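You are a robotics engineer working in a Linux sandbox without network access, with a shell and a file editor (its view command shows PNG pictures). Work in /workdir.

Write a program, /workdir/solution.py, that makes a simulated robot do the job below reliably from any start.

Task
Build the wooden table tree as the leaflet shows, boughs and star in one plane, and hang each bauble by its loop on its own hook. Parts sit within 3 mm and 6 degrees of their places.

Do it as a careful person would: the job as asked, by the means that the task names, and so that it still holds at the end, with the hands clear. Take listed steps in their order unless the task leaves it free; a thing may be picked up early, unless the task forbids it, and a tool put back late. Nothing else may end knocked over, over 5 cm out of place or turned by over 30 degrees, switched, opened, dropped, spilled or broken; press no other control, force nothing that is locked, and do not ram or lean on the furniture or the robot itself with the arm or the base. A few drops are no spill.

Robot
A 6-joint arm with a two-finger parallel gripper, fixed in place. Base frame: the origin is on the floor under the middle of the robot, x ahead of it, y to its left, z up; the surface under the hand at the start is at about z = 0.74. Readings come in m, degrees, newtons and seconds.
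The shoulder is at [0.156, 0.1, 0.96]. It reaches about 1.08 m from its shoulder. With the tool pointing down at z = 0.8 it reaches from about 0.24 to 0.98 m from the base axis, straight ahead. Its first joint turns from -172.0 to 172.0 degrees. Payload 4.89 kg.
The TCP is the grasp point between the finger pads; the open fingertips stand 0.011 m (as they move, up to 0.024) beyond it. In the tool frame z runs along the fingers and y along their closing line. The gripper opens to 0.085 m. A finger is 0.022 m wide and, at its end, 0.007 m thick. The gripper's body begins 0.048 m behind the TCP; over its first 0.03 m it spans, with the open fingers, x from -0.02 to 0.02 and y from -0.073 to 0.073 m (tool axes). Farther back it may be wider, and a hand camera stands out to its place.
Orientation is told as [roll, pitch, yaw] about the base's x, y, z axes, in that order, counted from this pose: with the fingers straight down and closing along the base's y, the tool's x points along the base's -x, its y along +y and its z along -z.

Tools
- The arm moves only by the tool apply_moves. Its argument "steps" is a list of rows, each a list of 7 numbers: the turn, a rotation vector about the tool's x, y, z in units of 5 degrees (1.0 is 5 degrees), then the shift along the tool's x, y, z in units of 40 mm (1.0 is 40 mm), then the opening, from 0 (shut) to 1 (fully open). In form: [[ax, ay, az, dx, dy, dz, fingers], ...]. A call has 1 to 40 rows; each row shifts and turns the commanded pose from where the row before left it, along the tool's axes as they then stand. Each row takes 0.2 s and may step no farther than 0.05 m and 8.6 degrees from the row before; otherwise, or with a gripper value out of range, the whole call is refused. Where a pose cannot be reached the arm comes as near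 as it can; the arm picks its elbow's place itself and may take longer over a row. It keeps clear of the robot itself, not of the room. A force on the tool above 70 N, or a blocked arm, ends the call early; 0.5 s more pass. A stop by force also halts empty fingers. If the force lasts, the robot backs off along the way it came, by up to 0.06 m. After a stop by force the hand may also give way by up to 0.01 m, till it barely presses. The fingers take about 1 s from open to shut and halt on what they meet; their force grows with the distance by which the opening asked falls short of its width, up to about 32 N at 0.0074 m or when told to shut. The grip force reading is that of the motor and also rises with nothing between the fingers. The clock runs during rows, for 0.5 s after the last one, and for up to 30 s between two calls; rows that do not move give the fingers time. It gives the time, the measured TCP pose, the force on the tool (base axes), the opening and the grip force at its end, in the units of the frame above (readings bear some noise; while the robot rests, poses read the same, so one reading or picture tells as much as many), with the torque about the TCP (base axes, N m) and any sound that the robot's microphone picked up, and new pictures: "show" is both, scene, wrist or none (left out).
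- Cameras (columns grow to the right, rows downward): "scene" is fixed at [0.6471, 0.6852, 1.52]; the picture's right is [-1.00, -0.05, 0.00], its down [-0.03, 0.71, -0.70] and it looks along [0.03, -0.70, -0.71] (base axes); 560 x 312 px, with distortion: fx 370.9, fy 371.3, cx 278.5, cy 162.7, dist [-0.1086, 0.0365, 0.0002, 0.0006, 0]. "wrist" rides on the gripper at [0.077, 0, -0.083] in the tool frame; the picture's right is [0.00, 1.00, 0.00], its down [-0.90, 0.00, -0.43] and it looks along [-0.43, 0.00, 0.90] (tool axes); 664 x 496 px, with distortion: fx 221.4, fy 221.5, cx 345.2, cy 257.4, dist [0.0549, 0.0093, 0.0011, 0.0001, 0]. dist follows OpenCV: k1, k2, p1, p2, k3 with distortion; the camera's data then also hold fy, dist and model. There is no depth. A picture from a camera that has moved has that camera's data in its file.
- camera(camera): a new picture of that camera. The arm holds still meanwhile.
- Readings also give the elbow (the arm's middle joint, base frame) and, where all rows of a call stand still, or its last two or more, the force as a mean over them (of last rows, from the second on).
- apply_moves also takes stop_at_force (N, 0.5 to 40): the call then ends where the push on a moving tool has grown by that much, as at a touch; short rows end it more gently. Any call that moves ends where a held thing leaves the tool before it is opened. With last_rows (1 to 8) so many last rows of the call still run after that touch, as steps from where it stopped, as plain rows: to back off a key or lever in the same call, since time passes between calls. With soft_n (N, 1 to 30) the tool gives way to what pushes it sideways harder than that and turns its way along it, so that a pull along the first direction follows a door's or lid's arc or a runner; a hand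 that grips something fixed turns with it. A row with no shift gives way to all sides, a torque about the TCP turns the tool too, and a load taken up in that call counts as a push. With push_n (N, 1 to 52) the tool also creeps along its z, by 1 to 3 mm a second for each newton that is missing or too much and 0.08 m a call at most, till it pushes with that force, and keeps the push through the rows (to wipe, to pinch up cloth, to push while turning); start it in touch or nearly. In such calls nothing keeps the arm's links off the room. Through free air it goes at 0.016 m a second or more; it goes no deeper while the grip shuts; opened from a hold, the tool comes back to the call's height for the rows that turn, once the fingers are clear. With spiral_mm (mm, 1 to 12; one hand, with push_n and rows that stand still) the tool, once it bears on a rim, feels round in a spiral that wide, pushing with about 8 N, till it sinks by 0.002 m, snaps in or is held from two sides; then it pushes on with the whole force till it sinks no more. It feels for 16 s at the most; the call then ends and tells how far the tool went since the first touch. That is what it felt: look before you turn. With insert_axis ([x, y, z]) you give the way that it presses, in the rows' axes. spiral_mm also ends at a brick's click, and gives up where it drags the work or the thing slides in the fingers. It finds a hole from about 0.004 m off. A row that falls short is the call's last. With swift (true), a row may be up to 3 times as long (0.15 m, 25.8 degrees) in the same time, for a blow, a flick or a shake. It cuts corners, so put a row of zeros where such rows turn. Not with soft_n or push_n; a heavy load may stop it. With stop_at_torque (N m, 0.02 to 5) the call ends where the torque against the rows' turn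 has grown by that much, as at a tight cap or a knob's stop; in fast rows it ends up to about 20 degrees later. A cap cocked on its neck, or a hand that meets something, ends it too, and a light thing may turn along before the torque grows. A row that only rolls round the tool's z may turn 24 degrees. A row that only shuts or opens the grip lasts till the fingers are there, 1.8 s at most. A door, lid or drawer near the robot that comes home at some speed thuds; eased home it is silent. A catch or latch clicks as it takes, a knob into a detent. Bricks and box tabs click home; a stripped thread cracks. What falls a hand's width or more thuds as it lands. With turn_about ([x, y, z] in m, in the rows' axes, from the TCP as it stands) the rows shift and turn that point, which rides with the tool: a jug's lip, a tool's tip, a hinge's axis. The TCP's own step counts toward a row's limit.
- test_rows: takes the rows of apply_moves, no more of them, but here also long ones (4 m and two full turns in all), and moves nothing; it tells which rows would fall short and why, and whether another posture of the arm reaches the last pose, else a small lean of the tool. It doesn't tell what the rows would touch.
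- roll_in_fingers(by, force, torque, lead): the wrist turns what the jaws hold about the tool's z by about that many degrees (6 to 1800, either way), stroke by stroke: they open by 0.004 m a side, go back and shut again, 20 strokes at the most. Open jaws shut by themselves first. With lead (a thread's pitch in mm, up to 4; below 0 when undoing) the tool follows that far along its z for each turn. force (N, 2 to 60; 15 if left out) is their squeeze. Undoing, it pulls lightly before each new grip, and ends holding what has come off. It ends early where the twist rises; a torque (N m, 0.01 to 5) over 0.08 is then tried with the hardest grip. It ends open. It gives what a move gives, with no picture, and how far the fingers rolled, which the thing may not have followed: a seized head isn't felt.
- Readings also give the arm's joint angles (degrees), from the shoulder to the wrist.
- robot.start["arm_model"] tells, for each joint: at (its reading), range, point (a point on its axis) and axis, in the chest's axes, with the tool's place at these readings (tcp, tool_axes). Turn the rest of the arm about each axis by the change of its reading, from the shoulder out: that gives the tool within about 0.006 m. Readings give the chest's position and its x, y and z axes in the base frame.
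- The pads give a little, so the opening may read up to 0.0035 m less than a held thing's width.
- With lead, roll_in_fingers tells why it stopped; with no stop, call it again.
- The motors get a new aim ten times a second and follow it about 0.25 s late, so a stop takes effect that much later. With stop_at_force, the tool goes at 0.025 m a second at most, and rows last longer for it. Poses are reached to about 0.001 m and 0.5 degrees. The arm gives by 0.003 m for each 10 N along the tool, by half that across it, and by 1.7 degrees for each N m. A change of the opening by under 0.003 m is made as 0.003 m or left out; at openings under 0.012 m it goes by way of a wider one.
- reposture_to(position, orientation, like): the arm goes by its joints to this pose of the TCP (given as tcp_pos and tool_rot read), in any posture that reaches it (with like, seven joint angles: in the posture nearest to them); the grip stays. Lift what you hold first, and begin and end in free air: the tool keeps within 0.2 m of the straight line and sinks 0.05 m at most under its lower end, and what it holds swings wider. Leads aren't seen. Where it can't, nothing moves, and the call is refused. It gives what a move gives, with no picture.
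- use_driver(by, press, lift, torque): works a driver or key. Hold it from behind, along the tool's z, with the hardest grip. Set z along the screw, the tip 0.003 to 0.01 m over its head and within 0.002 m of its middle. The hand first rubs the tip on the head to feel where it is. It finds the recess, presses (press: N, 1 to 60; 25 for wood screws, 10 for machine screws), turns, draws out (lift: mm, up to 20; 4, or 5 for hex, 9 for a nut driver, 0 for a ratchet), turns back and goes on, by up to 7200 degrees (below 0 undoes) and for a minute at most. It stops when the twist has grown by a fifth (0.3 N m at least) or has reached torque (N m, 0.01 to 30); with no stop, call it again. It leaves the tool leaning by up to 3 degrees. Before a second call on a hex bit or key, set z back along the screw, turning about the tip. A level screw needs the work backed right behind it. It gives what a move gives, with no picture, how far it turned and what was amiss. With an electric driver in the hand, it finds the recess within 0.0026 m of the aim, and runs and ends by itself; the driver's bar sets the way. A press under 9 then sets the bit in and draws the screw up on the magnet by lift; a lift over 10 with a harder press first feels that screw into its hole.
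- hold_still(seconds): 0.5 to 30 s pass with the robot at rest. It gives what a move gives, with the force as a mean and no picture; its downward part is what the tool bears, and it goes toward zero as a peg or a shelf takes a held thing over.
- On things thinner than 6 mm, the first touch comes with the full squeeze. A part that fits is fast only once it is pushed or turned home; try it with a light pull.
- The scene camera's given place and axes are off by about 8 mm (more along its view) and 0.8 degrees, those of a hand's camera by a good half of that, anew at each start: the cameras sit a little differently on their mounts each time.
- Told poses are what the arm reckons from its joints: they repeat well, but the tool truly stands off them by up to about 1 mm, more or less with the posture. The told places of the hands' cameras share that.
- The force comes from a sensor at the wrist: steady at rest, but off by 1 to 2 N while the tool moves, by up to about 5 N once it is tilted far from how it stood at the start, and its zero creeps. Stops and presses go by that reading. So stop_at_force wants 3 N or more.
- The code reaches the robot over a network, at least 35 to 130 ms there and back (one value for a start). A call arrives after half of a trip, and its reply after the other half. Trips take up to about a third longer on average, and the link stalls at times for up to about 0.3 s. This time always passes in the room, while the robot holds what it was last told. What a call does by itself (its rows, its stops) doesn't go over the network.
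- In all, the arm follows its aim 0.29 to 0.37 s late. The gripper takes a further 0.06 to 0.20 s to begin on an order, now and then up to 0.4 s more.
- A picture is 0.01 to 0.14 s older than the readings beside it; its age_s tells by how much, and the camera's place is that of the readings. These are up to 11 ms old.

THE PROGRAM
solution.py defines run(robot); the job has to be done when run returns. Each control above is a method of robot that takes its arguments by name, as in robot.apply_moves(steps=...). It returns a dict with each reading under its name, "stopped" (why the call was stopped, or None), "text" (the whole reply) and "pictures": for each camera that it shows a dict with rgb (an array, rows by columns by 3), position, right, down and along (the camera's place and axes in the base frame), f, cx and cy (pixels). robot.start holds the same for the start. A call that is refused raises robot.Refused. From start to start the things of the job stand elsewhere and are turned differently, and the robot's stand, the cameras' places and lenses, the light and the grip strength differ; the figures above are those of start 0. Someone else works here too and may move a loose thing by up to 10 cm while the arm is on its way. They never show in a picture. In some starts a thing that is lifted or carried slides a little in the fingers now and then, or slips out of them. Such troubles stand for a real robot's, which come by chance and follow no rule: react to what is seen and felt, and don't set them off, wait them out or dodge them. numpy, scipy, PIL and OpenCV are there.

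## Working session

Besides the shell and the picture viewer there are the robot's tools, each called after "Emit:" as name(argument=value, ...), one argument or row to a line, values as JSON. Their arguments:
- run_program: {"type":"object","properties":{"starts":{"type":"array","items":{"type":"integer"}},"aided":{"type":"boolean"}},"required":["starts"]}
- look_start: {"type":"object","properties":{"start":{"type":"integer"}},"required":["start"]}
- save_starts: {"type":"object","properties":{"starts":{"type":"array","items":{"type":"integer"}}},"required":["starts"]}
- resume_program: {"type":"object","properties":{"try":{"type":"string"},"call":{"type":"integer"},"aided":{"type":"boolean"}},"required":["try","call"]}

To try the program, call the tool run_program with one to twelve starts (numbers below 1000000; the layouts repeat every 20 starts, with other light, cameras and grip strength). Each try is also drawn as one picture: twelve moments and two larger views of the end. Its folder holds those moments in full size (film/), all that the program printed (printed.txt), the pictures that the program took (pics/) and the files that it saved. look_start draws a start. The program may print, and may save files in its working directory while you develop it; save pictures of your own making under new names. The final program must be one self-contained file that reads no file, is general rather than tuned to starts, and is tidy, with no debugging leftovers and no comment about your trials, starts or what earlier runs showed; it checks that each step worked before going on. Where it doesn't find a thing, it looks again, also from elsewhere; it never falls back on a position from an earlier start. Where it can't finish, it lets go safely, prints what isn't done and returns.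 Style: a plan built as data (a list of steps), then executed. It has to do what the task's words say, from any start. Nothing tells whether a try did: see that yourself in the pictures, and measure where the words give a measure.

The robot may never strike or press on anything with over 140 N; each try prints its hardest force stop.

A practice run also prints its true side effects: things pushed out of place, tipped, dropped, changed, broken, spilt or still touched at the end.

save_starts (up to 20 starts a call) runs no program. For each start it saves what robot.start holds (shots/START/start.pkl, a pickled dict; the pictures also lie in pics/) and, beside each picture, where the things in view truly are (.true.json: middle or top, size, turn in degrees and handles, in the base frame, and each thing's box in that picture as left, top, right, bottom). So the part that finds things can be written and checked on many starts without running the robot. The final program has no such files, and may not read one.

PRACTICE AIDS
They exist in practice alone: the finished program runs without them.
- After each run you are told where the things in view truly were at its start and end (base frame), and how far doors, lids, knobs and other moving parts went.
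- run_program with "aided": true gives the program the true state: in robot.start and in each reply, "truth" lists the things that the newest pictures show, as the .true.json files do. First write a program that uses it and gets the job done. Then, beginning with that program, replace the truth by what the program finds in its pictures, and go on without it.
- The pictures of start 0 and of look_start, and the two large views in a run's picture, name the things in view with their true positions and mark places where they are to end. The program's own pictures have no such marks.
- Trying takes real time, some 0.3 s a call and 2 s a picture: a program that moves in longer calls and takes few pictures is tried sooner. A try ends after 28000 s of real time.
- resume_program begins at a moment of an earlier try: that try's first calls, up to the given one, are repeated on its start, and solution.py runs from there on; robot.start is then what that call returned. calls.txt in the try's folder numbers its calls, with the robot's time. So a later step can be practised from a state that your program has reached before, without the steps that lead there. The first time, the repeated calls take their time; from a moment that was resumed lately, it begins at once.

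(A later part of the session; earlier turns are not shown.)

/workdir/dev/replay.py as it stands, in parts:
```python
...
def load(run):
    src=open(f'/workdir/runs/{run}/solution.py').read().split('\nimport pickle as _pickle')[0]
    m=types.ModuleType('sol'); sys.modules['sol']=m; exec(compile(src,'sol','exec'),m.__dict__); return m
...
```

Emit:
run_program(
  starts=[132,133,134,135,136,137,138,139,140,141,142,143],
  aided=true,
)

```text
start 132: the program ran to its end; ended at 553 s after 184 calls; force stops 0; side effects: none; picture: runs/035_start132/film.png
truly, at the start (base frame, m): round tree foot middle [0.652, -0.094, 0.758], turned -167.0 degrees; stepped tree trunk middle [0.952, -0.072, 0.878], turned -163.0 degrees; tree star middle [0.582, -0.317, 0.802], turned -119.0 degrees; long fir bough middle [0.898, 0.166, 0.757], turned -30.0 degrees; looped red bauble middle [0.442, -0.204, 0.785], turned -119.0 degrees; looped red bauble middle [0.412, -0.257, 0.785], turned -119.0 degrees; medium fir bough middle [0.863, 0.092, 0.757], turned -45.0 degrees; looped silver bauble middle [0.491, -0.232, 0.785], turned -119.0 degrees; looped silver bauble middle [0.461, -0.284, 0.785], turned -119.0 degrees; short fir bough middle [0.722, 0.077, 0.757], turned -37.0 degrees; looped blue bauble middle [0.539, -0.259, 0.785], turned -119.0 degrees; looped blue bauble middle [0.51, -0.311, 0.785], turned -119.0 degrees
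truly, at the end (base frame, m): round tree foot middle [0.652, -0.094, 0.758], turned -167.0 degrees; stepped tree trunk middle [0.652, -0.094, 0.879], turned -168.0 degrees; tree star middle [0.653, -0.095, 1.026], turned -78.0 degrees; long fir bough middle [0.652, -0.095, 0.845], turned -78.0 degrees; looped red bauble middle [0.625, 0.027, 0.81], turned 103.0 degrees; looped red bauble middle [0.679, -0.217, 0.81], turned 103.0 degrees; medium fir bough middle [0.652, -0.095, 0.909], turned -78.0 degrees; looped silver bauble middle [0.632, -0.004, 0.874], turned 100.0 degrees; looped silver bauble middle [0.671, -0.185, 0.874], turned 96.0 degrees; short fir bough middle [0.652, -0.095, 0.973], turned -78.0 degrees; looped blue bauble middle [0.64, -0.035, 0.938], turned 102.0 degrees; looped blue bauble middle [0.664, -0.154, 0.938], turned 100.0 degrees; dimpled bauble board middle [0.501, -0.272, 0.753], turned -119.0 degrees; tree leaflet middle [0.799, -0.363, 0.873], turned -132.0 degrees
The tree is built and its baubles hang.

start 133: the program ran to its end; ended at 578 s after 188 calls; force stops 0; side effects: none; picture: runs/035_start133/film.png
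truly, at the start (base frame, m): round tree foot middle [0.273, -0.503, 0.758], turned -162.0 degrees; stepped tree trunk middle [0.474, -0.698, 0.878], turned -168.0 degrees; tree star middle [0.054, -0.553, 0.802], turned 180.0 degrees; long fir bough middle [0.577, -0.542, 0.757], turned 97.0 degrees; looped red bauble middle [0.084, -0.376, 0.785], turned 180.0 degrees; looped red bauble middle [0.024, -0.376, 0.785], turned 180.0 degrees; medium fir bough middle [0.506, -0.512, 0.757], turned -95.0 degrees; looped silver bauble middle [0.084, -0.432, 0.785], turned 180.0 degrees; looped silver bauble middle [0.024, -0.432, 0.785], turned 180.0 degrees; short fir bough middle [0.424, -0.469, 0.757], turned -102.0 degrees; looped blue bauble middle [0.084, -0.488, 0.785], turned 180.0 degrees; looped blue bauble middle [0.024, -0.488, 0.785], turned 180.0 degrees; capless gold bauble middle [0.761, -0.38, 0.782], turned 180.0 degrees; capless gold bauble middle [0.761, -0.442, 0.782], turned 180.0 degrees; capless red bauble middle [0.833, -0.38, 0.782], turned 180.0 degrees; capless gold bauble middle [0.761, -0.504, 0.782], turned 180.0 degrees
truly, at the end (base frame, m): round tree foot middle [0.274, -0.504, 0.758], turned -162.0 degrees; stepped tree trunk middle [0.274, -0.504, 0.879], turned -162.0 degrees; tree star middle [0.274, -0.504, 1.026], turned 18.0 degrees; long fir bough middle [0.274, -0.504, 0.845], turned -162.0 degrees; looped red bauble middle [0.155, -0.543, 0.81], turned 18.0 degrees; looped red bauble middle [0.392, -0.465, 0.81], turned -162.0 degrees; medium fir bough middle [0.274, -0.504, 0.909], turned 18.0 degrees; looped silver bauble middle [0.186, -0.534, 0.874], turned 18.0 degrees; looped silver bauble middle [0.362, -0.475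, 0.874], turned -160.0 degrees; short fir bough middle [0.274, -0.504, 0.973], turned 18.0 degrees; looped blue bauble middle [0.216, -0.523, 0.938], turned 18.0 degrees; looped blue bauble middle [0.331, -0.485, 0.938], turned -161.0 degrees; dimpled bauble board middle [0.054, -0.462, 0.753], turned 180.0 degrees; tree leaflet middle [0.167, -0.782, 0.873], turned 177.0 degrees
The tree is built and its baubles hang.

start 134: the program ran to its end; ended at 543 s after 182 calls; force stops 0; side effects: none; picture: runs/035_start134/film.png
truly, at the start (base frame, m): round tree foot middle [0.586, -0.226, 0.758], turned -111.0 degrees; stepped tree trunk middle [0.835, -0.095, 0.878], turned -132.0 degrees; tree star middle [0.428, -0.386, 0.802], turned -134.0 degrees; long fir bough middle [0.842, 0.131, 0.757], turned -34.0 degrees; looped red bauble middle [0.322, -0.241, 0.785], turned -134.0 degrees; looped red bauble middle [0.28, -0.284, 0.785], turned -134.0 degrees; medium fir bough middle [0.717, 0.094, 0.757], turned 115.0 degrees; looped silver bauble middle [0.362, -0.281, 0.785], turned -134.0 degrees; looped silver bauble middle [0.32, -0.324, 0.785], turned -134.0 degrees; short fir bough middle [0.655, -0.083, 0.757], turned -43.0 degrees; looped blue bauble middle [0.402, -0.32, 0.785], turned -134.0 degrees; looped blue bauble middle [0.36, -0.363, 0.785], turned -134.0 degrees; capless gold bauble middle [0.843, 0.305, 0.782], turned -135.0 degrees; capless gold bauble middle [0.886, 0.261, 0.782], turned -135.0 degrees; capless gold bauble middle [0.93, 0.217, 0.782], turned -135.0 degrees; trunk holder block middle [0.835, -0.095, 0.755], turned -132.0 degrees
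truly, at the end (base frame, m): round tree foot middle [0.586, -0.226, 0.758], turned -111.0 degrees; stepped tree trunk middle [0.586, -0.226, 0.879], turned -112.0 degrees; tree star middle [0.586, -0.226, 1.026], turned -112.0 degrees; long fir bough middle [0.586, -0.226, 0.845], turned -111.0 degrees; looped red bauble middle [0.632, -0.11, 0.81], turned 67.0 degrees; looped red bauble middle [0.541, -0.342, 0.81], turned 67.0 degrees; medium fir bough middle [0.586, -0.226, 0.909], turned 68.0 degrees; looped silver bauble middle [0.62, -0.14, 0.874], turned 67.0 degrees; looped silver bauble middle [0.552, -0.312, 0.874], turned 65.0 degrees; short fir bough middle [0.586, -0.226, 0.973], turned -112.0 degrees; looped blue bauble middle [0.609, -0.17, 0.938], turned 70.0 degrees; looped blue bauble middle [0.563, -0.282, 0.938], turned 67.0 degrees; dimpled bauble board middle [0.362, -0.322, 0.753], turned -134.0 degrees; tree leaflet middle [0.761, -0.397, 0.873], turned -135.0 degrees
The tree is built and its baubles hang.

start 135: the program ran to its end; ended at 572 s after 187 calls; force stops 0; side effects: none; picture: runs/035_start135/film.png
truly, at the start (base frame, m): round tree foot middle [0.542, -0.163, 0.758], turned -33.0 degrees; stepped tree trunk middle [0.854, -0.1, 0.878], turned -107.0 degrees; tree star middle [0.504, -0.425, 0.802], turned -135.0 degrees; long fir bough middle [0.848, 0.062, 0.757], turned 129.0 degrees; looped red bauble middle [0.401, -0.279, 0.785], turned -135.0 degrees; looped red bauble middle [0.358, -0.321, 0.785], turned -135.0 degrees; medium fir bough middle [0.729, 0.044, 0.757], turned 122.0 degrees; looped silver bauble middle [0.44, -0.318, 0.785], turned -135.0 degrees; looped silver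 bauble middle [0.398, -0.361, 0.785], turned -135.0 degrees; short fir bough middle [0.69, -0.103, 0.757], turned 142.0 degrees; looped blue bauble middle [0.48, -0.358, 0.785], turned -135.0 degrees; looped blue bauble middle [0.437, -0.4, 0.785], turned -135.0 degrees; capless gold bauble middle [0.878, 0.27, 0.782], turned -135.0 degrees
truly, at the end (base frame, m): round tree foot middle [0.542, -0.163, 0.758], turned -33.0 degrees; stepped tree trunk middle [0.542, -0.163, 0.879], turned -123.0 degrees; tree star middle [0.542, -0.163, 1.026], turned -122.0 degrees; long fir bough middle [0.542, -0.164, 0.845], turned -123.0 degrees; looped red bauble middle [0.473, -0.268, 0.81], turned -124.0 degrees; looped red bauble middle [0.61, -0.059, 0.81], turned -125.0 degrees; medium fir bough middle [0.542, -0.163, 0.909], turned -124.0 degrees; looped silver bauble middle [0.491, -0.241, 0.875], turned -126.0 degrees; looped silver bauble middle [0.593, -0.086, 0.874], turned 53.0 degrees; short fir bough middle [0.542, -0.163, 0.973], turned 57.0 degrees; looped blue bauble middle [0.575, -0.112, 0.938], turned 57.0 degrees; looped blue bauble middle [0.508, -0.214, 0.938], turned -125.0 degrees
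The tree is built and its baubles hang.

start 136: the program ran to its end; ended at 541 s after 183 calls; force stops 0; side effects: none; picture: runs/035_start136/film.png
truly, at the start (base frame, m): round tree foot middle [0.657, -0.023, 0.758], turned 145.0 degrees; stepped tree trunk middle [0.876, 0.04, 0.878], turned -141.0 degrees; tree star middle [0.548, -0.283, 0.802], turned -157.0 degrees; long fir bough middle [0.999, 0.208, 0.757], turned 137.0 degrees; looped red bauble middle [0.505, -0.109, 0.785], turned -157.0 degrees; looped red bauble middle [0.45, -0.133, 0.785], turned -157.0 degrees; medium fir bough middle [0.875, 0.204, 0.757], turned -43.0 degrees; looped silver bauble middle [0.527, -0.16, 0.785], turned -157.0 degrees; looped silver bauble middle [0.472, -0.184, 0.785], turned -157.0 degrees; short fir bough middle [0.726, 0.144, 0.757], turned -39.0 degrees; looped blue bauble middle [0.55, -0.212, 0.785], turned -157.0 degrees; looped blue bauble middle [0.495, -0.235, 0.785], turned -157.0 degrees; dimpled bauble board middle [0.511, -0.199, 0.753], turned -157.0 degrees; trunk holder block middle [0.876, 0.04, 0.755], turned -141.0 degrees; tree leaflet middle [0.832, -0.255, 0.873], turned -135.0 degrees
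truly, at the end (base frame, m): round tree foot middle [0.657, -0.023, 0.758], turned 145.0 degrees; stepped tree trunk middle [0.657, -0.023, 0.879], turned 145.0 degrees; tree star middle [0.657, -0.023, 1.026], turned -124.0 degrees; long fir bough middle [0.657, -0.023, 0.845], turned -125.0 degrees; looped red bauble middle [0.585, -0.125, 0.81], turned -127.0 degrees; looped red bauble middle [0.73, 0.079, 0.81], turned 65.0 degrees; medium fir bough middle [0.657, -0.023, 0.909], turned 55.0 degrees; looped silver bauble middle [0.604, -0.099, 0.874], turned -128.0 degrees; looped silver bauble middle [0.709, 0.054, 0.875], turned 52.0 degrees; short fir bough middle [0.657, -0.023, 0.973], turned 55.0 degrees; looped blue bauble middle [0.622, -0.073, 0.938], turned -126.0 degrees; looped blue bauble middle [0.692, 0.027, 0.938], turned 53.0 degrees; dimpled bauble board middle [0.511, -0.199, 0.753], turned -157.0 degrees; trunk holder block middle [0.876, 0.04, 0.755], turned -141.0 degrees; tree leaflet middle [0.832, -0.255, 0.873], turned -135.0 degrees
The tree is built and its baubles hang.

start 137: the program ran to its end; ended at 568 s after 187 calls; force stops 0; side effects: none; picture: runs/035_start137/film.png
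truly, at the start (base frame, m): round tree foot middle [0.629, -0.006, 0.758], turned -78.0 degrees; stepped tree trunk middle [0.777, 0.176, 0.878], turned -87.0 degrees; tree star middle [0.723, -0.198, 0.802], turned -73.0 degrees; long fir bough middle [0.67, 0.347, 0.757], turned -11.0 degrees; looped red bauble middle [0.545, -0.222, 0.785], turned -73.0 degrees; looped red bauble middle [0.563, -0.279, 0.785], turned -73.0 degrees; medium fir bough middle [0.606, 0.253, 0.757], turned 5.0 degrees; looped silver bauble middle [0.599, -0.205, 0.785], turned -73.0 degrees; looped silver bauble middle [0.616, -0.263, 0.785], turned -73.0 degrees; short fir bough middle [0.576, 0.179, 0.757], turned 178.0 degrees; looped blue bauble middle [0.652, -0.189, 0.785], turned -73.0 degrees; looped blue bauble middle [0.67, -0.246, 0.785], turned -73.0 degrees; capless gold bauble middle [0.53, 0.511, 0.782], turned -90.0 degrees; capless red bauble middle [0.53, 0.583, 0.782], turned -90.0 degrees; capless gold bauble middle [0.592, 0.511, 0.782], turned -90.0 degrees; capless red bauble middle [0.592, 0.583, 0.782], turned -90.0 degrees
truly, at the end (base frame, m): round tree foot middle [0.629, -0.006, 0.758], turned -78.0 degrees; stepped tree trunk middle [0.629, -0.006, 0.879], turned -79.0 degrees; tree star middle [0.629, -0.006, 1.026], turned 100.0 degrees; long fir bough middle [0.629, -0.006, 0.845], turned -79.0 degrees; looped red bauble middle [0.606, 0.116, 0.81], turned -78.0 degrees; looped red bauble middle [0.652, -0.129, 0.81], turned 100.0 degrees; medium fir bough middle [0.629, -0.006, 0.909], turned -79.0 degrees; looped silver bauble middle [0.646, -0.097, 0.874], turned 102.0 degrees; looped silver bauble middle [0.611, 0.085, 0.874], turned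 -79.0 degrees; short fir bough middle [0.629, -0.006, 0.973], turned 100.0 degrees; looped blue bauble middle [0.618, 0.054, 0.939], turned 98.0 degrees; looped blue bauble middle [0.64, -0.066, 0.938], turned -80.0 degrees; dimpled bauble board middle [0.635, -0.225, 0.753], turned -73.0 degrees; trunk holder block middle [0.777, 0.176, 0.755], turned -87.0 degrees
The tree is built and its baubles hang.

start 138: the program ran to its end; ended at 569 s after 191 calls; force stops 0; side effects: none; picture: runs/035_start138/film.png
truly, at the start (base frame, m): round tree foot middle [0.603, -0.197, 0.758], turned -47.0 degrees; stepped tree trunk middle [0.772, -0.113, 0.878], turned -155.0 degrees; tree star middle [0.494, -0.421, 0.802], turned -135.0 degrees; long fir bough middle [0.877, 0.019, 0.757], turned -51.0 degrees; looped red bauble middle [0.389, -0.275, 0.785], turned -135.0 degrees; looped red bauble middle [0.347, -0.318, 0.785], turned -135.0 degrees; medium fir bough middle [0.751, 0.052, 0.757], turned -45.0 degrees; looped silver bauble middle [0.429, -0.315, 0.785], turned -135.0 degrees; looped silver bauble middle [0.387, -0.357, 0.785], turned -135.0 degrees; short fir bough middle [0.583, 0.028, 0.757], turned 99.0 degrees; looped blue bauble middle [0.469, -0.354, 0.785], turned -135.0 degrees; looped blue bauble middle [0.426, -0.397, 0.785], turned -135.0 degrees; capless gold bauble middle [0.842, 0.305, 0.782], turned -135.0 degrees; capless gold bauble middle [0.886, 0.262, 0.782], turned -135.0 degrees; capless red bauble middle [0.893, 0.356, 0.782], turned -135.0 degrees
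truly, at the end (base frame, m): round tree foot middle [0.603, -0.197, 0.758], turned -47.0 degrees; stepped tree trunk middle [0.603, -0.197, 0.879], turned 133.0 degrees; tree star middle [0.603, -0.197, 1.026], turned -136.0 degrees; long fir bough middle [0.603, -0.197, 0.845], turned 43.0 degrees; looped red bauble middle [0.511, -0.281, 0.81], turned -134.0 degrees; looped red bauble middle [0.695, -0.113, 0.81], turned -140.0 degrees; medium fir bough middle [0.603, -0.197, 0.909], turned 43.0 degrees; looped silver bauble middle [0.535, -0.26, 0.874], turned -137.0 degrees; looped silver bauble middle [0.671, -0.134, 0.874], turned 39.0 degrees; short fir bough middle [0.603, -0.197, 0.973], turned -137.0 degrees; looped blue bauble middle [0.558, -0.239, 0.938], turned -141.0 degrees; looped blue bauble middle [0.648, -0.156, 0.938], turned 43.0 degrees; trunk holder block middle [0.772, -0.114, 0.755], turned -155.0 degrees; dimpled bauble board middle [0.429, -0.357, 0.753], turned -135.0 degrees; tree leaflet middle [0.761, -0.397, 0.873], turned -135.0 degrees
The tree is built and its baubles hang.

start 139: the program ran to its end; ended at 560 s after 190 calls; force stops 0; side effects: none; picture: runs/035_start139/film.png
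truly, at the start (base frame, m): round tree foot middle [0.541, -0.544, 0.758], turned 24.0 degrees; stepped tree trunk middle [0.747, -0.42, 0.878], turned -125.0 degrees; tree star middle [0.428, -0.724, 0.802], turned -134.0 degrees; long fir bough middle [0.869, -0.279, 0.757], turned -60.0 degrees; looped red bauble middle [0.322, -0.579, 0.785], turned -134.0 degrees; looped red bauble middle [0.28, -0.622, 0.785], turned -134.0 degrees; medium fir bough middle [0.769, -0.325, 0.757], turned -42.0 degrees; looped silver bauble middle [0.362, -0.618, 0.785], turned -134.0 degrees; looped silver bauble middle [0.321, -0.661, 0.785], turned -134.0 degrees; short fir bough middle [0.584, -0.323, 0.757], turned 172.0 degrees; looped blue bauble middle [0.403, -0.657, 0.785], turned -134.0 degrees; looped blue bauble middle [0.361, -0.7, 0.785], turned -134.0 degrees
truly, at the end (base frame, m): round tree foot middle [0.542, -0.546, 0.758], turned 22.0 degrees; stepped tree trunk middle [0.542, -0.546, 0.879], turned -158.0 degrees; tree star middle [0.542, -0.546, 1.026], turned -159.0 degrees; long fir bough middle [0.542, -0.546, 0.845], turned 22.0 degrees; looped red bauble middle [0.426, -0.592, 0.81], turned 23.0 degrees; looped red bauble middle [0.657, -0.499, 0.81], turned -159.0 degrees; medium fir bough middle [0.542, -0.546, 0.909], turned 21.0 degrees; looped silver bauble middle [0.455, -0.58, 0.874], turned -159.0 degrees; looped silver bauble middle [0.629, -0.512, 0.874], turned 24.0 degrees; short fir bough middle [0.542, -0.546, 0.973], turned -159.0 degrees; looped blue bauble middle [0.485, -0.568, 0.938], turned -161.0 degrees; looped blue bauble middle [0.599, -0.524, 0.938], turned 21.0 degrees; trunk holder block middle [0.747, -0.42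, 0.755], turned -125.0 degrees; tree leaflet middle [0.67, -0.738, 0.873], turned -136.0 degrees; dimpled bauble board middle [0.362, -0.66, 0.753], turned -134.0 degrees
The tree is built and its baubles hang.

start 140: the program ran to its end; ended at 582 s after 190 calls; force stops 0; side effects: none; picture: runs/035_start140/film.png
truly, at the start (base frame, m): round tree foot middle [0.592, 0.003, 0.758], turned 9.0 degrees; stepped tree trunk middle [0.887, -0.088, 0.878], turned -131.0 degrees; tree star middle [0.521, -0.253, 0.802], turned -133.0 degrees; long fir bough middle [0.908, 0.205, 0.757], turned 148.0 degrees; looped red bauble middle [0.413, -0.109, 0.785], turned -133.0 degrees; looped red bauble middle [0.372, -0.153, 0.785], turned -133.0 degrees; medium fir bough middle [0.799, 0.151, 0.757], turned -26.0 degrees; looped silver bauble middle [0.454, -0.148, 0.785], turned -133.0 degrees; looped silver bauble middle [0.413, -0.192, 0.785], turned -133.0 degrees; short fir bough middle [0.716, 0.101, 0.757], turned -49.0 degrees; looped blue bauble middle [0.495, -0.187, 0.785], turned -133.0 degrees; looped blue bauble middle [0.453, -0.23, 0.785], turned -133.0 degrees; dimpled bauble board middle [0.454, -0.19, 0.753], turned -133.0 degrees
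truly, at the end (base frame, m): round tree foot middle [0.592, 0.003, 0.758], turned 9.0 degrees; stepped tree trunk middle [0.592, 0.003, 0.879], turned -81.0 degrees; tree star middle [0.592, 0.003, 1.026], turned 99.0 degrees; long fir bough middle [0.592, 0.003, 0.845], turned 99.0 degrees; looped red bauble middle [0.572, 0.126, 0.81], turned 103.0 degrees; looped red bauble middle [0.613, -0.12, 0.81], turned -81.0 degrees; medium fir bough middle [0.592, 0.003, 0.909], turned 99.0 degrees; looped silver bauble middle [0.607, -0.089, 0.874], turned -81.0 degrees; looped silver bauble middle [0.578, 0.094, 0.874], turned 99.0 degrees; short fir bough middle [0.592, 0.003, 0.973], turned 99.0 degrees; looped blue bauble middle [0.602, -0.057, 0.938], turned -79.0 degrees; looped blue bauble middle [0.582, 0.063, 0.938], turned 101.0 degrees; dimpled bauble board middle [0.455, -0.19, 0.753], turned -133.0 degrees
The tree is built and its baubles hang.

start 141: the program ran to its end; ended at 564 s after 190 calls; force stops 0; side effects: none; picture: runs/035_start141/film.png
truly, at the start (base frame, m): round tree foot middle [0.526, 0.037, 0.758], turned -34.0 degrees; stepped tree trunk middle [0.888, 0.033, 0.878], turned -116.0 degrees; tree star middle [0.475, -0.221, 0.802], turned -138.0 degrees; long fir bough middle [0.888, 0.288, 0.757], turned -69.0 degrees; looped red bauble middle [0.378, -0.07, 0.785], turned -138.0 degrees; looped red bauble middle [0.333, -0.111, 0.785], turned -138.0 degrees; medium fir bough middle [0.807, 0.209, 0.757], turned -48.0 degrees; looped silver bauble middle [0.415, -0.112, 0.785], turned -138.0 degrees; looped silver bauble middle [0.371, -0.152, 0.785], turned -138.0 degrees; short fir bough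 middle [0.694, 0.175, 0.757], turned -84.0 degrees; looped blue bauble middle [0.453, -0.153, 0.785], turned -138.0 degrees; looped blue bauble middle [0.409, -0.193, 0.785], turned -138.0 degrees
truly, at the end (base frame, m): round tree foot middle [0.526, 0.036, 0.758], turned -35.0 degrees; stepped tree trunk middle [0.526, 0.036, 0.879], turned -125.0 degrees; tree star middle [0.526, 0.036, 1.026], turned 144.0 degrees; long fir bough middle [0.526, 0.036, 0.845], turned -35.0 degrees; looped red bauble middle [0.425, 0.109, 0.81], turned -35.0 degrees; looped red bauble middle [0.628, -0.036, 0.81], turned 147.0 degrees; medium fir bough middle [0.527, 0.036, 0.909], turned -35.0 degrees; looped silver bauble middle [0.451, 0.09, 0.874], turned 144.0 degrees; looped silver bauble middle [0.603, -0.017, 0.874], turned -35.0 degrees; short fir bough middle [0.526, 0.036, 0.973], turned -35.0 degrees; looped blue bauble middle [0.477, 0.072, 0.938], turned 144.0 degrees; looped blue bauble middle [0.576, 0.001, 0.938], turned -35.0 degrees; dimpled bauble board middle [0.413, -0.153, 0.753], turned -138.0 degrees; tree leaflet middle [0.759, -0.269, 0.873], turned -144.0 degrees
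The tree is built and its baubles hang.

start 142: the program ran to its end; ended at 681 s after 228 calls; force stops 0; side effects: none; picture: runs/035_start142/film.png
truly, at the start (base frame, m): round tree foot middle [0.62, -0.054, 0.758], turned -74.0 degrees; stepped tree trunk middle [0.805, 0.011, 0.878], turned -133.0 degrees; tree star middle [0.563, -0.31, 0.802], turned -135.0 degrees; long fir bough middle [0.856, 0.173, 0.757], turned -51.0 degrees; looped red bauble middle [0.459, -0.165, 0.785], turned -135.0 degrees; looped red bauble middle [0.416, -0.207, 0.785], turned -135.0 degrees; medium fir bough middle [0.77, 0.167, 0.757], turned -45.0 degrees; looped silver bauble middle [0.498, -0.204, 0.785], turned -135.0 degrees; looped silver bauble middle [0.456, -0.247, 0.785], turned -135.0 degrees; short fir bough middle [0.662, 0.164, 0.757], turned -59.0 degrees; looped blue bauble middle [0.538, -0.243, 0.785], turned -135.0 degrees; looped blue bauble middle [0.496, -0.286, 0.785], turned -135.0 degrees
truly, at the end (base frame, m): round tree foot middle [0.619, -0.054, 0.758], turned -74.0 degrees; stepped tree trunk middle [0.619, -0.054, 0.879], turned -75.0 degrees; tree star middle [0.619, -0.054, 1.026], turned 106.0 degrees; long fir bough middle [0.619, -0.054, 0.845], turned 105.0 degrees; looped red bauble middle [0.587, 0.067, 0.81], turned 104.0 degrees; looped red bauble middle [0.651, -0.175, 0.81], turned -64.0 degrees; medium fir bough middle [0.619, -0.054, 0.909], turned -75.0 degrees; looped silver bauble middle [0.596, 0.036, 0.874], turned 105.0 degrees; looped silver bauble middle [0.642, -0.144, 0.874], turned -78.0 degrees; short fir bough middle [0.619, -0.054, 0.973], turned -76.0 degrees; looped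 blue bauble middle [0.604, 0.005, 0.938], turned 102.0 degrees; looped blue bauble middle [0.634, -0.113, 0.938], turned -77.0 degrees; dimpled bauble board middle [0.498, -0.246, 0.753], turned -135.0 degrees; tree leaflet middle [0.796, -0.291, 0.873], turned -135.0 degrees; trunk holder block middle [0.805, 0.011, 0.755], turned -133.0 degrees
Setback: stopped in row 5: the held thing left the tool; the commanded pose is now the measured one.
Setback: the long bough does not go in.
The tree is built and its baubles hang.

start 143: the program ran to its end; ended at 583 s after 188 calls; force stops 0; side effects: none; picture: runs/035_start143/film.png
truly, at the start (base frame, m): round tree foot middle [0.73, -0.077, 0.758], turned 106.0 degrees; stepped tree trunk middle [0.938, 0.016, 0.878], turned -138.0 degrees; tree star middle [0.569, -0.226, 0.802], turned -121.0 degrees; long fir bough middle [0.993, 0.19, 0.757], turned 107.0 degrees; looped red bauble middle [0.432, -0.111, 0.785], turned -121.0 degrees; looped red bauble middle [0.402, -0.162, 0.785], turned -121.0 degrees; medium fir bough middle [0.807, 0.197, 0.757], turned -50.0 degrees; looped silver bauble middle [0.48, -0.139, 0.785], turned -121.0 degrees; looped silver bauble middle [0.45, -0.191, 0.785], turned -121.0 degrees; short fir bough middle [0.627, 0.098, 0.757], turned 60.0 degrees; looped blue bauble middle [0.529, -0.167, 0.785], turned -121.0 degrees; looped blue bauble middle [0.498, -0.219, 0.785], turned -121.0 degrees
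truly, at the end (base frame, m): round tree foot middle [0.73, -0.077, 0.758], turned 106.0 degrees; stepped tree trunk middle [0.73, -0.077, 0.879], turned -164.0 degrees; tree star middle [0.73, -0.077, 1.026], turned -164.0 degrees; long fir bough middle [0.73, -0.077, 0.845], turned -164.0 degrees; looped red bauble middle [0.61, -0.111, 0.81], turned -164.0 degrees; looped red bauble middle [0.849, -0.043, 0.81], turned 9.0 degrees; medium fir bough middle [0.73, -0.077, 0.909], turned 16.0 degrees; looped silver bauble middle [0.64, -0.102, 0.874], turned -165.0 degrees; looped silver bauble middle [0.819, -0.052, 0.874], turned 18.0 degrees; short fir bough middle [0.73, -0.077, 0.973], turned 15.0 degrees; looped blue bauble middle [0.789, -0.06, 0.938], turned 13.0 degrees; looped blue bauble middle [0.672, -0.093, 0.938], turned -166.0 degrees; trunk holder block middle [0.938, 0.016, 0.755], turned -138.0 degrees; tree leaflet middle [0.869, -0.275, 0.873], turned -135.0 degrees; dimpled bauble board middle [0.49, -0.179, 0.753], turned -121.0 degrees
The tree is built and its baubles hang.
```

```bash
cd /workdir && cat src/*.py > backup/v6.py && grep -n "hang red bauble 2" -B3 -A22 runs/035_start142/trace.txt | cut -c1-200 | head -60; python3 - <<'EOF'
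import pickle
L=pickle.load(open('/workdir/runs/035_start142/log.pkl','rb'))
print([t for t in L[-1]['truth'] if 'red' in t['name']])
EOF
```

```text
356-    #164 t=486.6 2r  [587.3  70.4 821. ] F[1.4, -0.1, 0.0] gap 0.0422   
357-    #165 t=489.1 8r {'show': 'wrist'} [581.8 100.2 871.9] F[1.4, -0.1, -0.7] gap 0.0422   
358-  fit90 BAUBLE v1 sup 0.79 moved [ 0.58 -0.32 -1.17] [-0.92 -3.67 -0.59] -> [586.83  66.73 800.57] yaw 104.34 up [ 0.16 -3.69]
359:  way hang red bauble 2 cost 0.65 lean 20 grip [ 1.93  0.   18.08] att [  0.   0. 180.] 0.3s
360-== take red bauble 2 after #165
361:  way hang red bauble 2 cost 0.65 lean 20 grip [ 1.93  0.   18.08] att [  0.   0. 180.] 0.2s
362-    #166 t=496.3 29r {'show': 'wrist'} [ 383.6 -177.2  844.3] F[-0.3, -0.2, -2.2] gap 0.0422   
363-    #167 t=497.9 4r {'show': 'wrist'} [ 415.  -209.9  843.4] F[-0.7, 0.6, -1.9] gap 0.0422   
364-  fit91 BAUBLE v2 sup 0.90 moved [-0.2  -0.87 -0.24] [-0.04 -0.45  0.31] -> [ 416.28 -207.09  775.76] yaw -134.25 up [0.35 0.29]
365-    #168 t=501.7 15r {'stop_at_force': 3.5, 'show': 'wrist'} [ 415.4 -208.7  794. ] F[-1.3, 0.4, -1.4] gap 0.0422   
366-  fit92 BAUBLE v1 sup 0.75 moved [-0.34 -0.16 -0.08] [ 0.22 -0.89 -2.01] -> [ 416.4  -206.72  775.68] yaw -136.26 up [0.83 1.07]
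367-  fit93 BAUBLE v3 sup 0.81 moved [-0.02 -0.13  0.02] [-0.12  0.02  0.01] -> [ 416.21 -206.98  775.78] yaw -134.24 up [0.42 0.19]
368-    #169 t=503.5 2r  [ 415.3 -208.9  793.9] F[-0.6, 0.4, -1.5] gap 0.0277   
369-    #170 t=505.5 6r  [ 414.9 -208.6  843.8] F[-1.1, 0.3, -2.0] gap 0.0277   
370:== hang red bauble 2 after #170
371:  way hang red bauble 2 cost 0.08 lean 20 grip [ 1.93 -0.06 18.21] att [  0.   0. 180.] 0.0s
372-    #171 t=510.1 18r {'show': 'wrist'} [ 587.6 -225.2  892.9] F[0.3, 0.3, -0.7] gap 0.0277   
373-    #172 t=512.7 9r {'show': 'wrist'} [ 734.3 -197.5  922.3] F[-0.2, 0.1, -0.7] gap 0.0277   
374-  fit94 BAUBLE v2 sup 0.61 moved [ 0.08 -0.64  3.79] [ 5.8  -0.38 -0.04] -> [ 3.27  0.63 14.16] yaw -0.11 up [-20.16   5.63]
375-  fit95 BALL v2 sup 0.67 moved [-0.6  -0.65 -1.27] [-0. -0.  0.] -> [ 4.39  0.65 13.14] yaw -0.17 up [-19.91  -0.17]
376-  fit96 BAUBLE v2 sup 0.63 moved [-0.14 -0.06  0.01] [ 3.2  -0.04  0.29] -> [ 4.26  0.71 13.18] yaw -0.48 up [-19.91   3.03]
377-  load SLID [ 0.08 -0.64  3.79] [ 5.8  -0.38 -0.04]
378-  fit97 long bough v2 sup 0.92 moved [ 0.72 -0.13  0.12] [-0.42 -0.08 -0.14] -> [618.72 -53.45 828.38] yaw 104.78 up [-0.26 -0.1 ]
379:  way hang red bauble 2 cost 3.24 lean 21 grip [ 1.95  2.04 14.27] att [  0.    49.61 173.03] 0.1s
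380-    #173 t=516.5 12r {'show': 'wrist'} [ 665.7 -203.9  833.1] F[-0.8, 0.2, -2.5] gap 0.0277   
381-  fit98 BAUBLE v1 sup 0.80 moved [0.68 0.01 0.43] [ 0.23 -0.33  0.08] -> [ 3.76  0.65 13.52] yaw -0.16 up [-20.46   5.85]
382-  fit99 BALL v1 sup 0.80 moved [0.5  0.03 0.31] [ 0. -0.  0.] -> [ 3.64  0.63 13.69] yaw -0.11 up [-20.16   5.63]
383-  fit100 BAUBLE v1 sup 0.80 moved [0.41 0.   0.21] [ 0.24 -0.27  0.15] -> [ 3.94  0.65 13.35] yaw -0.24 up [-20.39   5.87]
384-  load  [0.68 0.01 0.43] [ 0.23 -0.33  0.08]
385-    #174 t=520.4 15r {'stop_at_force': 3.5, 'show': 'wrist'} [ 657.3 -171.2  824.3] F[-1.7, 0.0, -2.6] gap 0.0277   
386-  fit101 BAUBLE v1 sup 0.79 moved [0.2  0.3  0.14] [ 0.05 -0.16 -0.15] -> [ 3.88  0.36 13.29] yaw 0.02 up [-20.6   5.9]
387-  fit102 BALL v1 sup 0.81 moved [0.11 0.33 0.1 ] [-0.  0. -0.] -> [ 3.81  0.33 13.36] yaw -0.16 up [-20.46   5.85]
388-  fit103 BAUBLE v1 sup 0.80 moved [ 0.12 -0.01  0.06] [ 0.09 -0.14 -0.17] -> [ 3.9   0.34 13.26] yaw 0.04 up [-20.59   5.94]
389-  load  [0.2  0.3  0.14] [ 0.05 -0.16 -0.15]
390-    #175 t=521.9 3r {'stop_at_force': 3.5} [ 657.4 -171.3  820.1] F[-1.0, -0.1, -2.0] gap 0.0277   
391-== let_go red bauble 2 after #175
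392-    #176 t=523.2 2r  [ 657.4 -171.3  820.1] F[-1.2, -0.3, -2.1] gap 0.0414   
393-    #177 t=525.4 7r {'show': 'wrist'} [ 638.4 -198.2  869.9] F[-0.9, 0.3, -2.8] gap 0.0422   
394-  fit104 BAUBLE v1 sup 0.73 moved [ 1.06 -0.38 -1.17] [-1.04 -2.06  5.51] -> [ 650.52 -174.91  800.76] yaw -69.70 up [0.1  2.18]
395-  way hang silver bauble 1 cost 0.21 lean 30 grip [ 4.89  0.   18.03] att [0. 0. 0.] 0.1s
396-== take silver bauble 1 after #177
397-  way hang silver bauble 1 cost 0.21 lean 30 grip [ 4.89  0.   18.03] att [0. 0. 0.] 0.1s
398-    #178 t=531.4 24r {'show': 'wrist'} [ 463.9 -176.7  843.7] F[-1.0, 0.2, -2.3] gap 0.0414   
399-    #179 t=532.9 4r {'show': 'wrist'} [ 494.2 -207.6  843.7] F[-1.7, 0.9, -1.9] gap 0.0414   
400-  fit105 BAUBLE v2 sup 0.92 moved [-0.17 -0.87 -0.13] [-0.03 -0.79  0.41] -> [ 498.27 -203.65  775.87] yaw -134.15 up [0.57 0.54]
401-    #180 t=536.7 15r {'stop_at_force': 3.5, 'show': 'wrist'} [ 495.5 -207.2  794.8] F[-0.9, -0.3, -2.4] gap 0.0414   
[{'name': 'looped red bauble', 'centre': [0.587, 0.067, 0.81], 'size': [0.028, 0.028, 0.047], 'yaw': 104.0, 'tilt': 1, 'foot_top_z': [0.786, 0.834]}, {'name': 'looped red bauble', 'centre': [0.651, -0.175, 0.81], 'size': [0.028, 0.028, 0.047], 'yaw': -64.0, 'tilt': 3, 'foot_top_z': [0.786, 0.835]}]
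```

```bash
cd /workdir && grep -nE "^(==|!!|~~)|SLID|sightings" runs/035_start142/trace.txt | cut -c1-160 | head -40; grep -lE "~~" runs/035_*/trace.txt; grep -hE "~~" runs/035_*/trace.txt | cut -c1-160 | head -20
```

```text
1:== survey  after #0
24:== take trunk after #12
34:== seat trunk after #17
58:== let_go trunk after #28
66:== take long bough after #32
76:== seat long bough after #37
79:!! seat: stopped in row 5: the held thing left the tool; the commanded pose is now the measured one
81:== set_down long bough after #39
84:== seek long bough after #41
85:== find_fallen long bough after #41
89:  sightings ['[800.45 165.3  740.  ] yaw 138.00 up [0. 0.]', '[761.45 201.3  740.  ] yaw 150.00 up [0. 0.]', '[668.45 150.3  766.  ] yaw 120.00 up [0. 0.]', 
93:  sightings ['[800.45 165.3  740.  ] yaw 138.00 up [0. 0.]', '[704.45 168.3  766.  ] yaw 0.00 up [0. 0.]', '[704.45  96.3  766.  ] yaw 120.00 up [0. 0.]'] 1.
96:== take long bough after #47
106:== seat long bough after #52
120:  load SLID [ 1.98 -3.89  6.15] [-3.93 -7.67 -3.15]
121:~~ tight #58 [('trunk', -2, -4)] 4
125:!! seat: the long bough does not go in
130:== lay long bough after #61
140:== let_go long bough after #65
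143:== seek long bough after #67
149:== take long bough after #70
159:== seat long bough after #75
182:== let_go long bough after #85
190:== take medium bough after #89
195:== follow medium bough after #91
209:== seat medium bough after #99
215:  load SLID [ 0.3   0.47 -3.37] [-0.74 -4.05  0.02]
233:== let_go medium bough after #110
241:== take short bough after #114
251:== seat short bough after #119
275:== let_go short bough after #130
283:== take star after #134
293:== seat star after #139
316:== let_go star after #149
324:== take red bauble 1 after #153
334:== hang red bauble 1 after #158
355:== let_go red bauble 1 after #163
360:== take red bauble 2 after #165
370:== hang red bauble 2 after #170
377:  load SLID [ 0.08 -0.64  3.79] [ 5.8  -0.38 -0.04]
runs/035_start142/trace.txt
~~ tight #58 [('trunk', -2, -4)] 4
```

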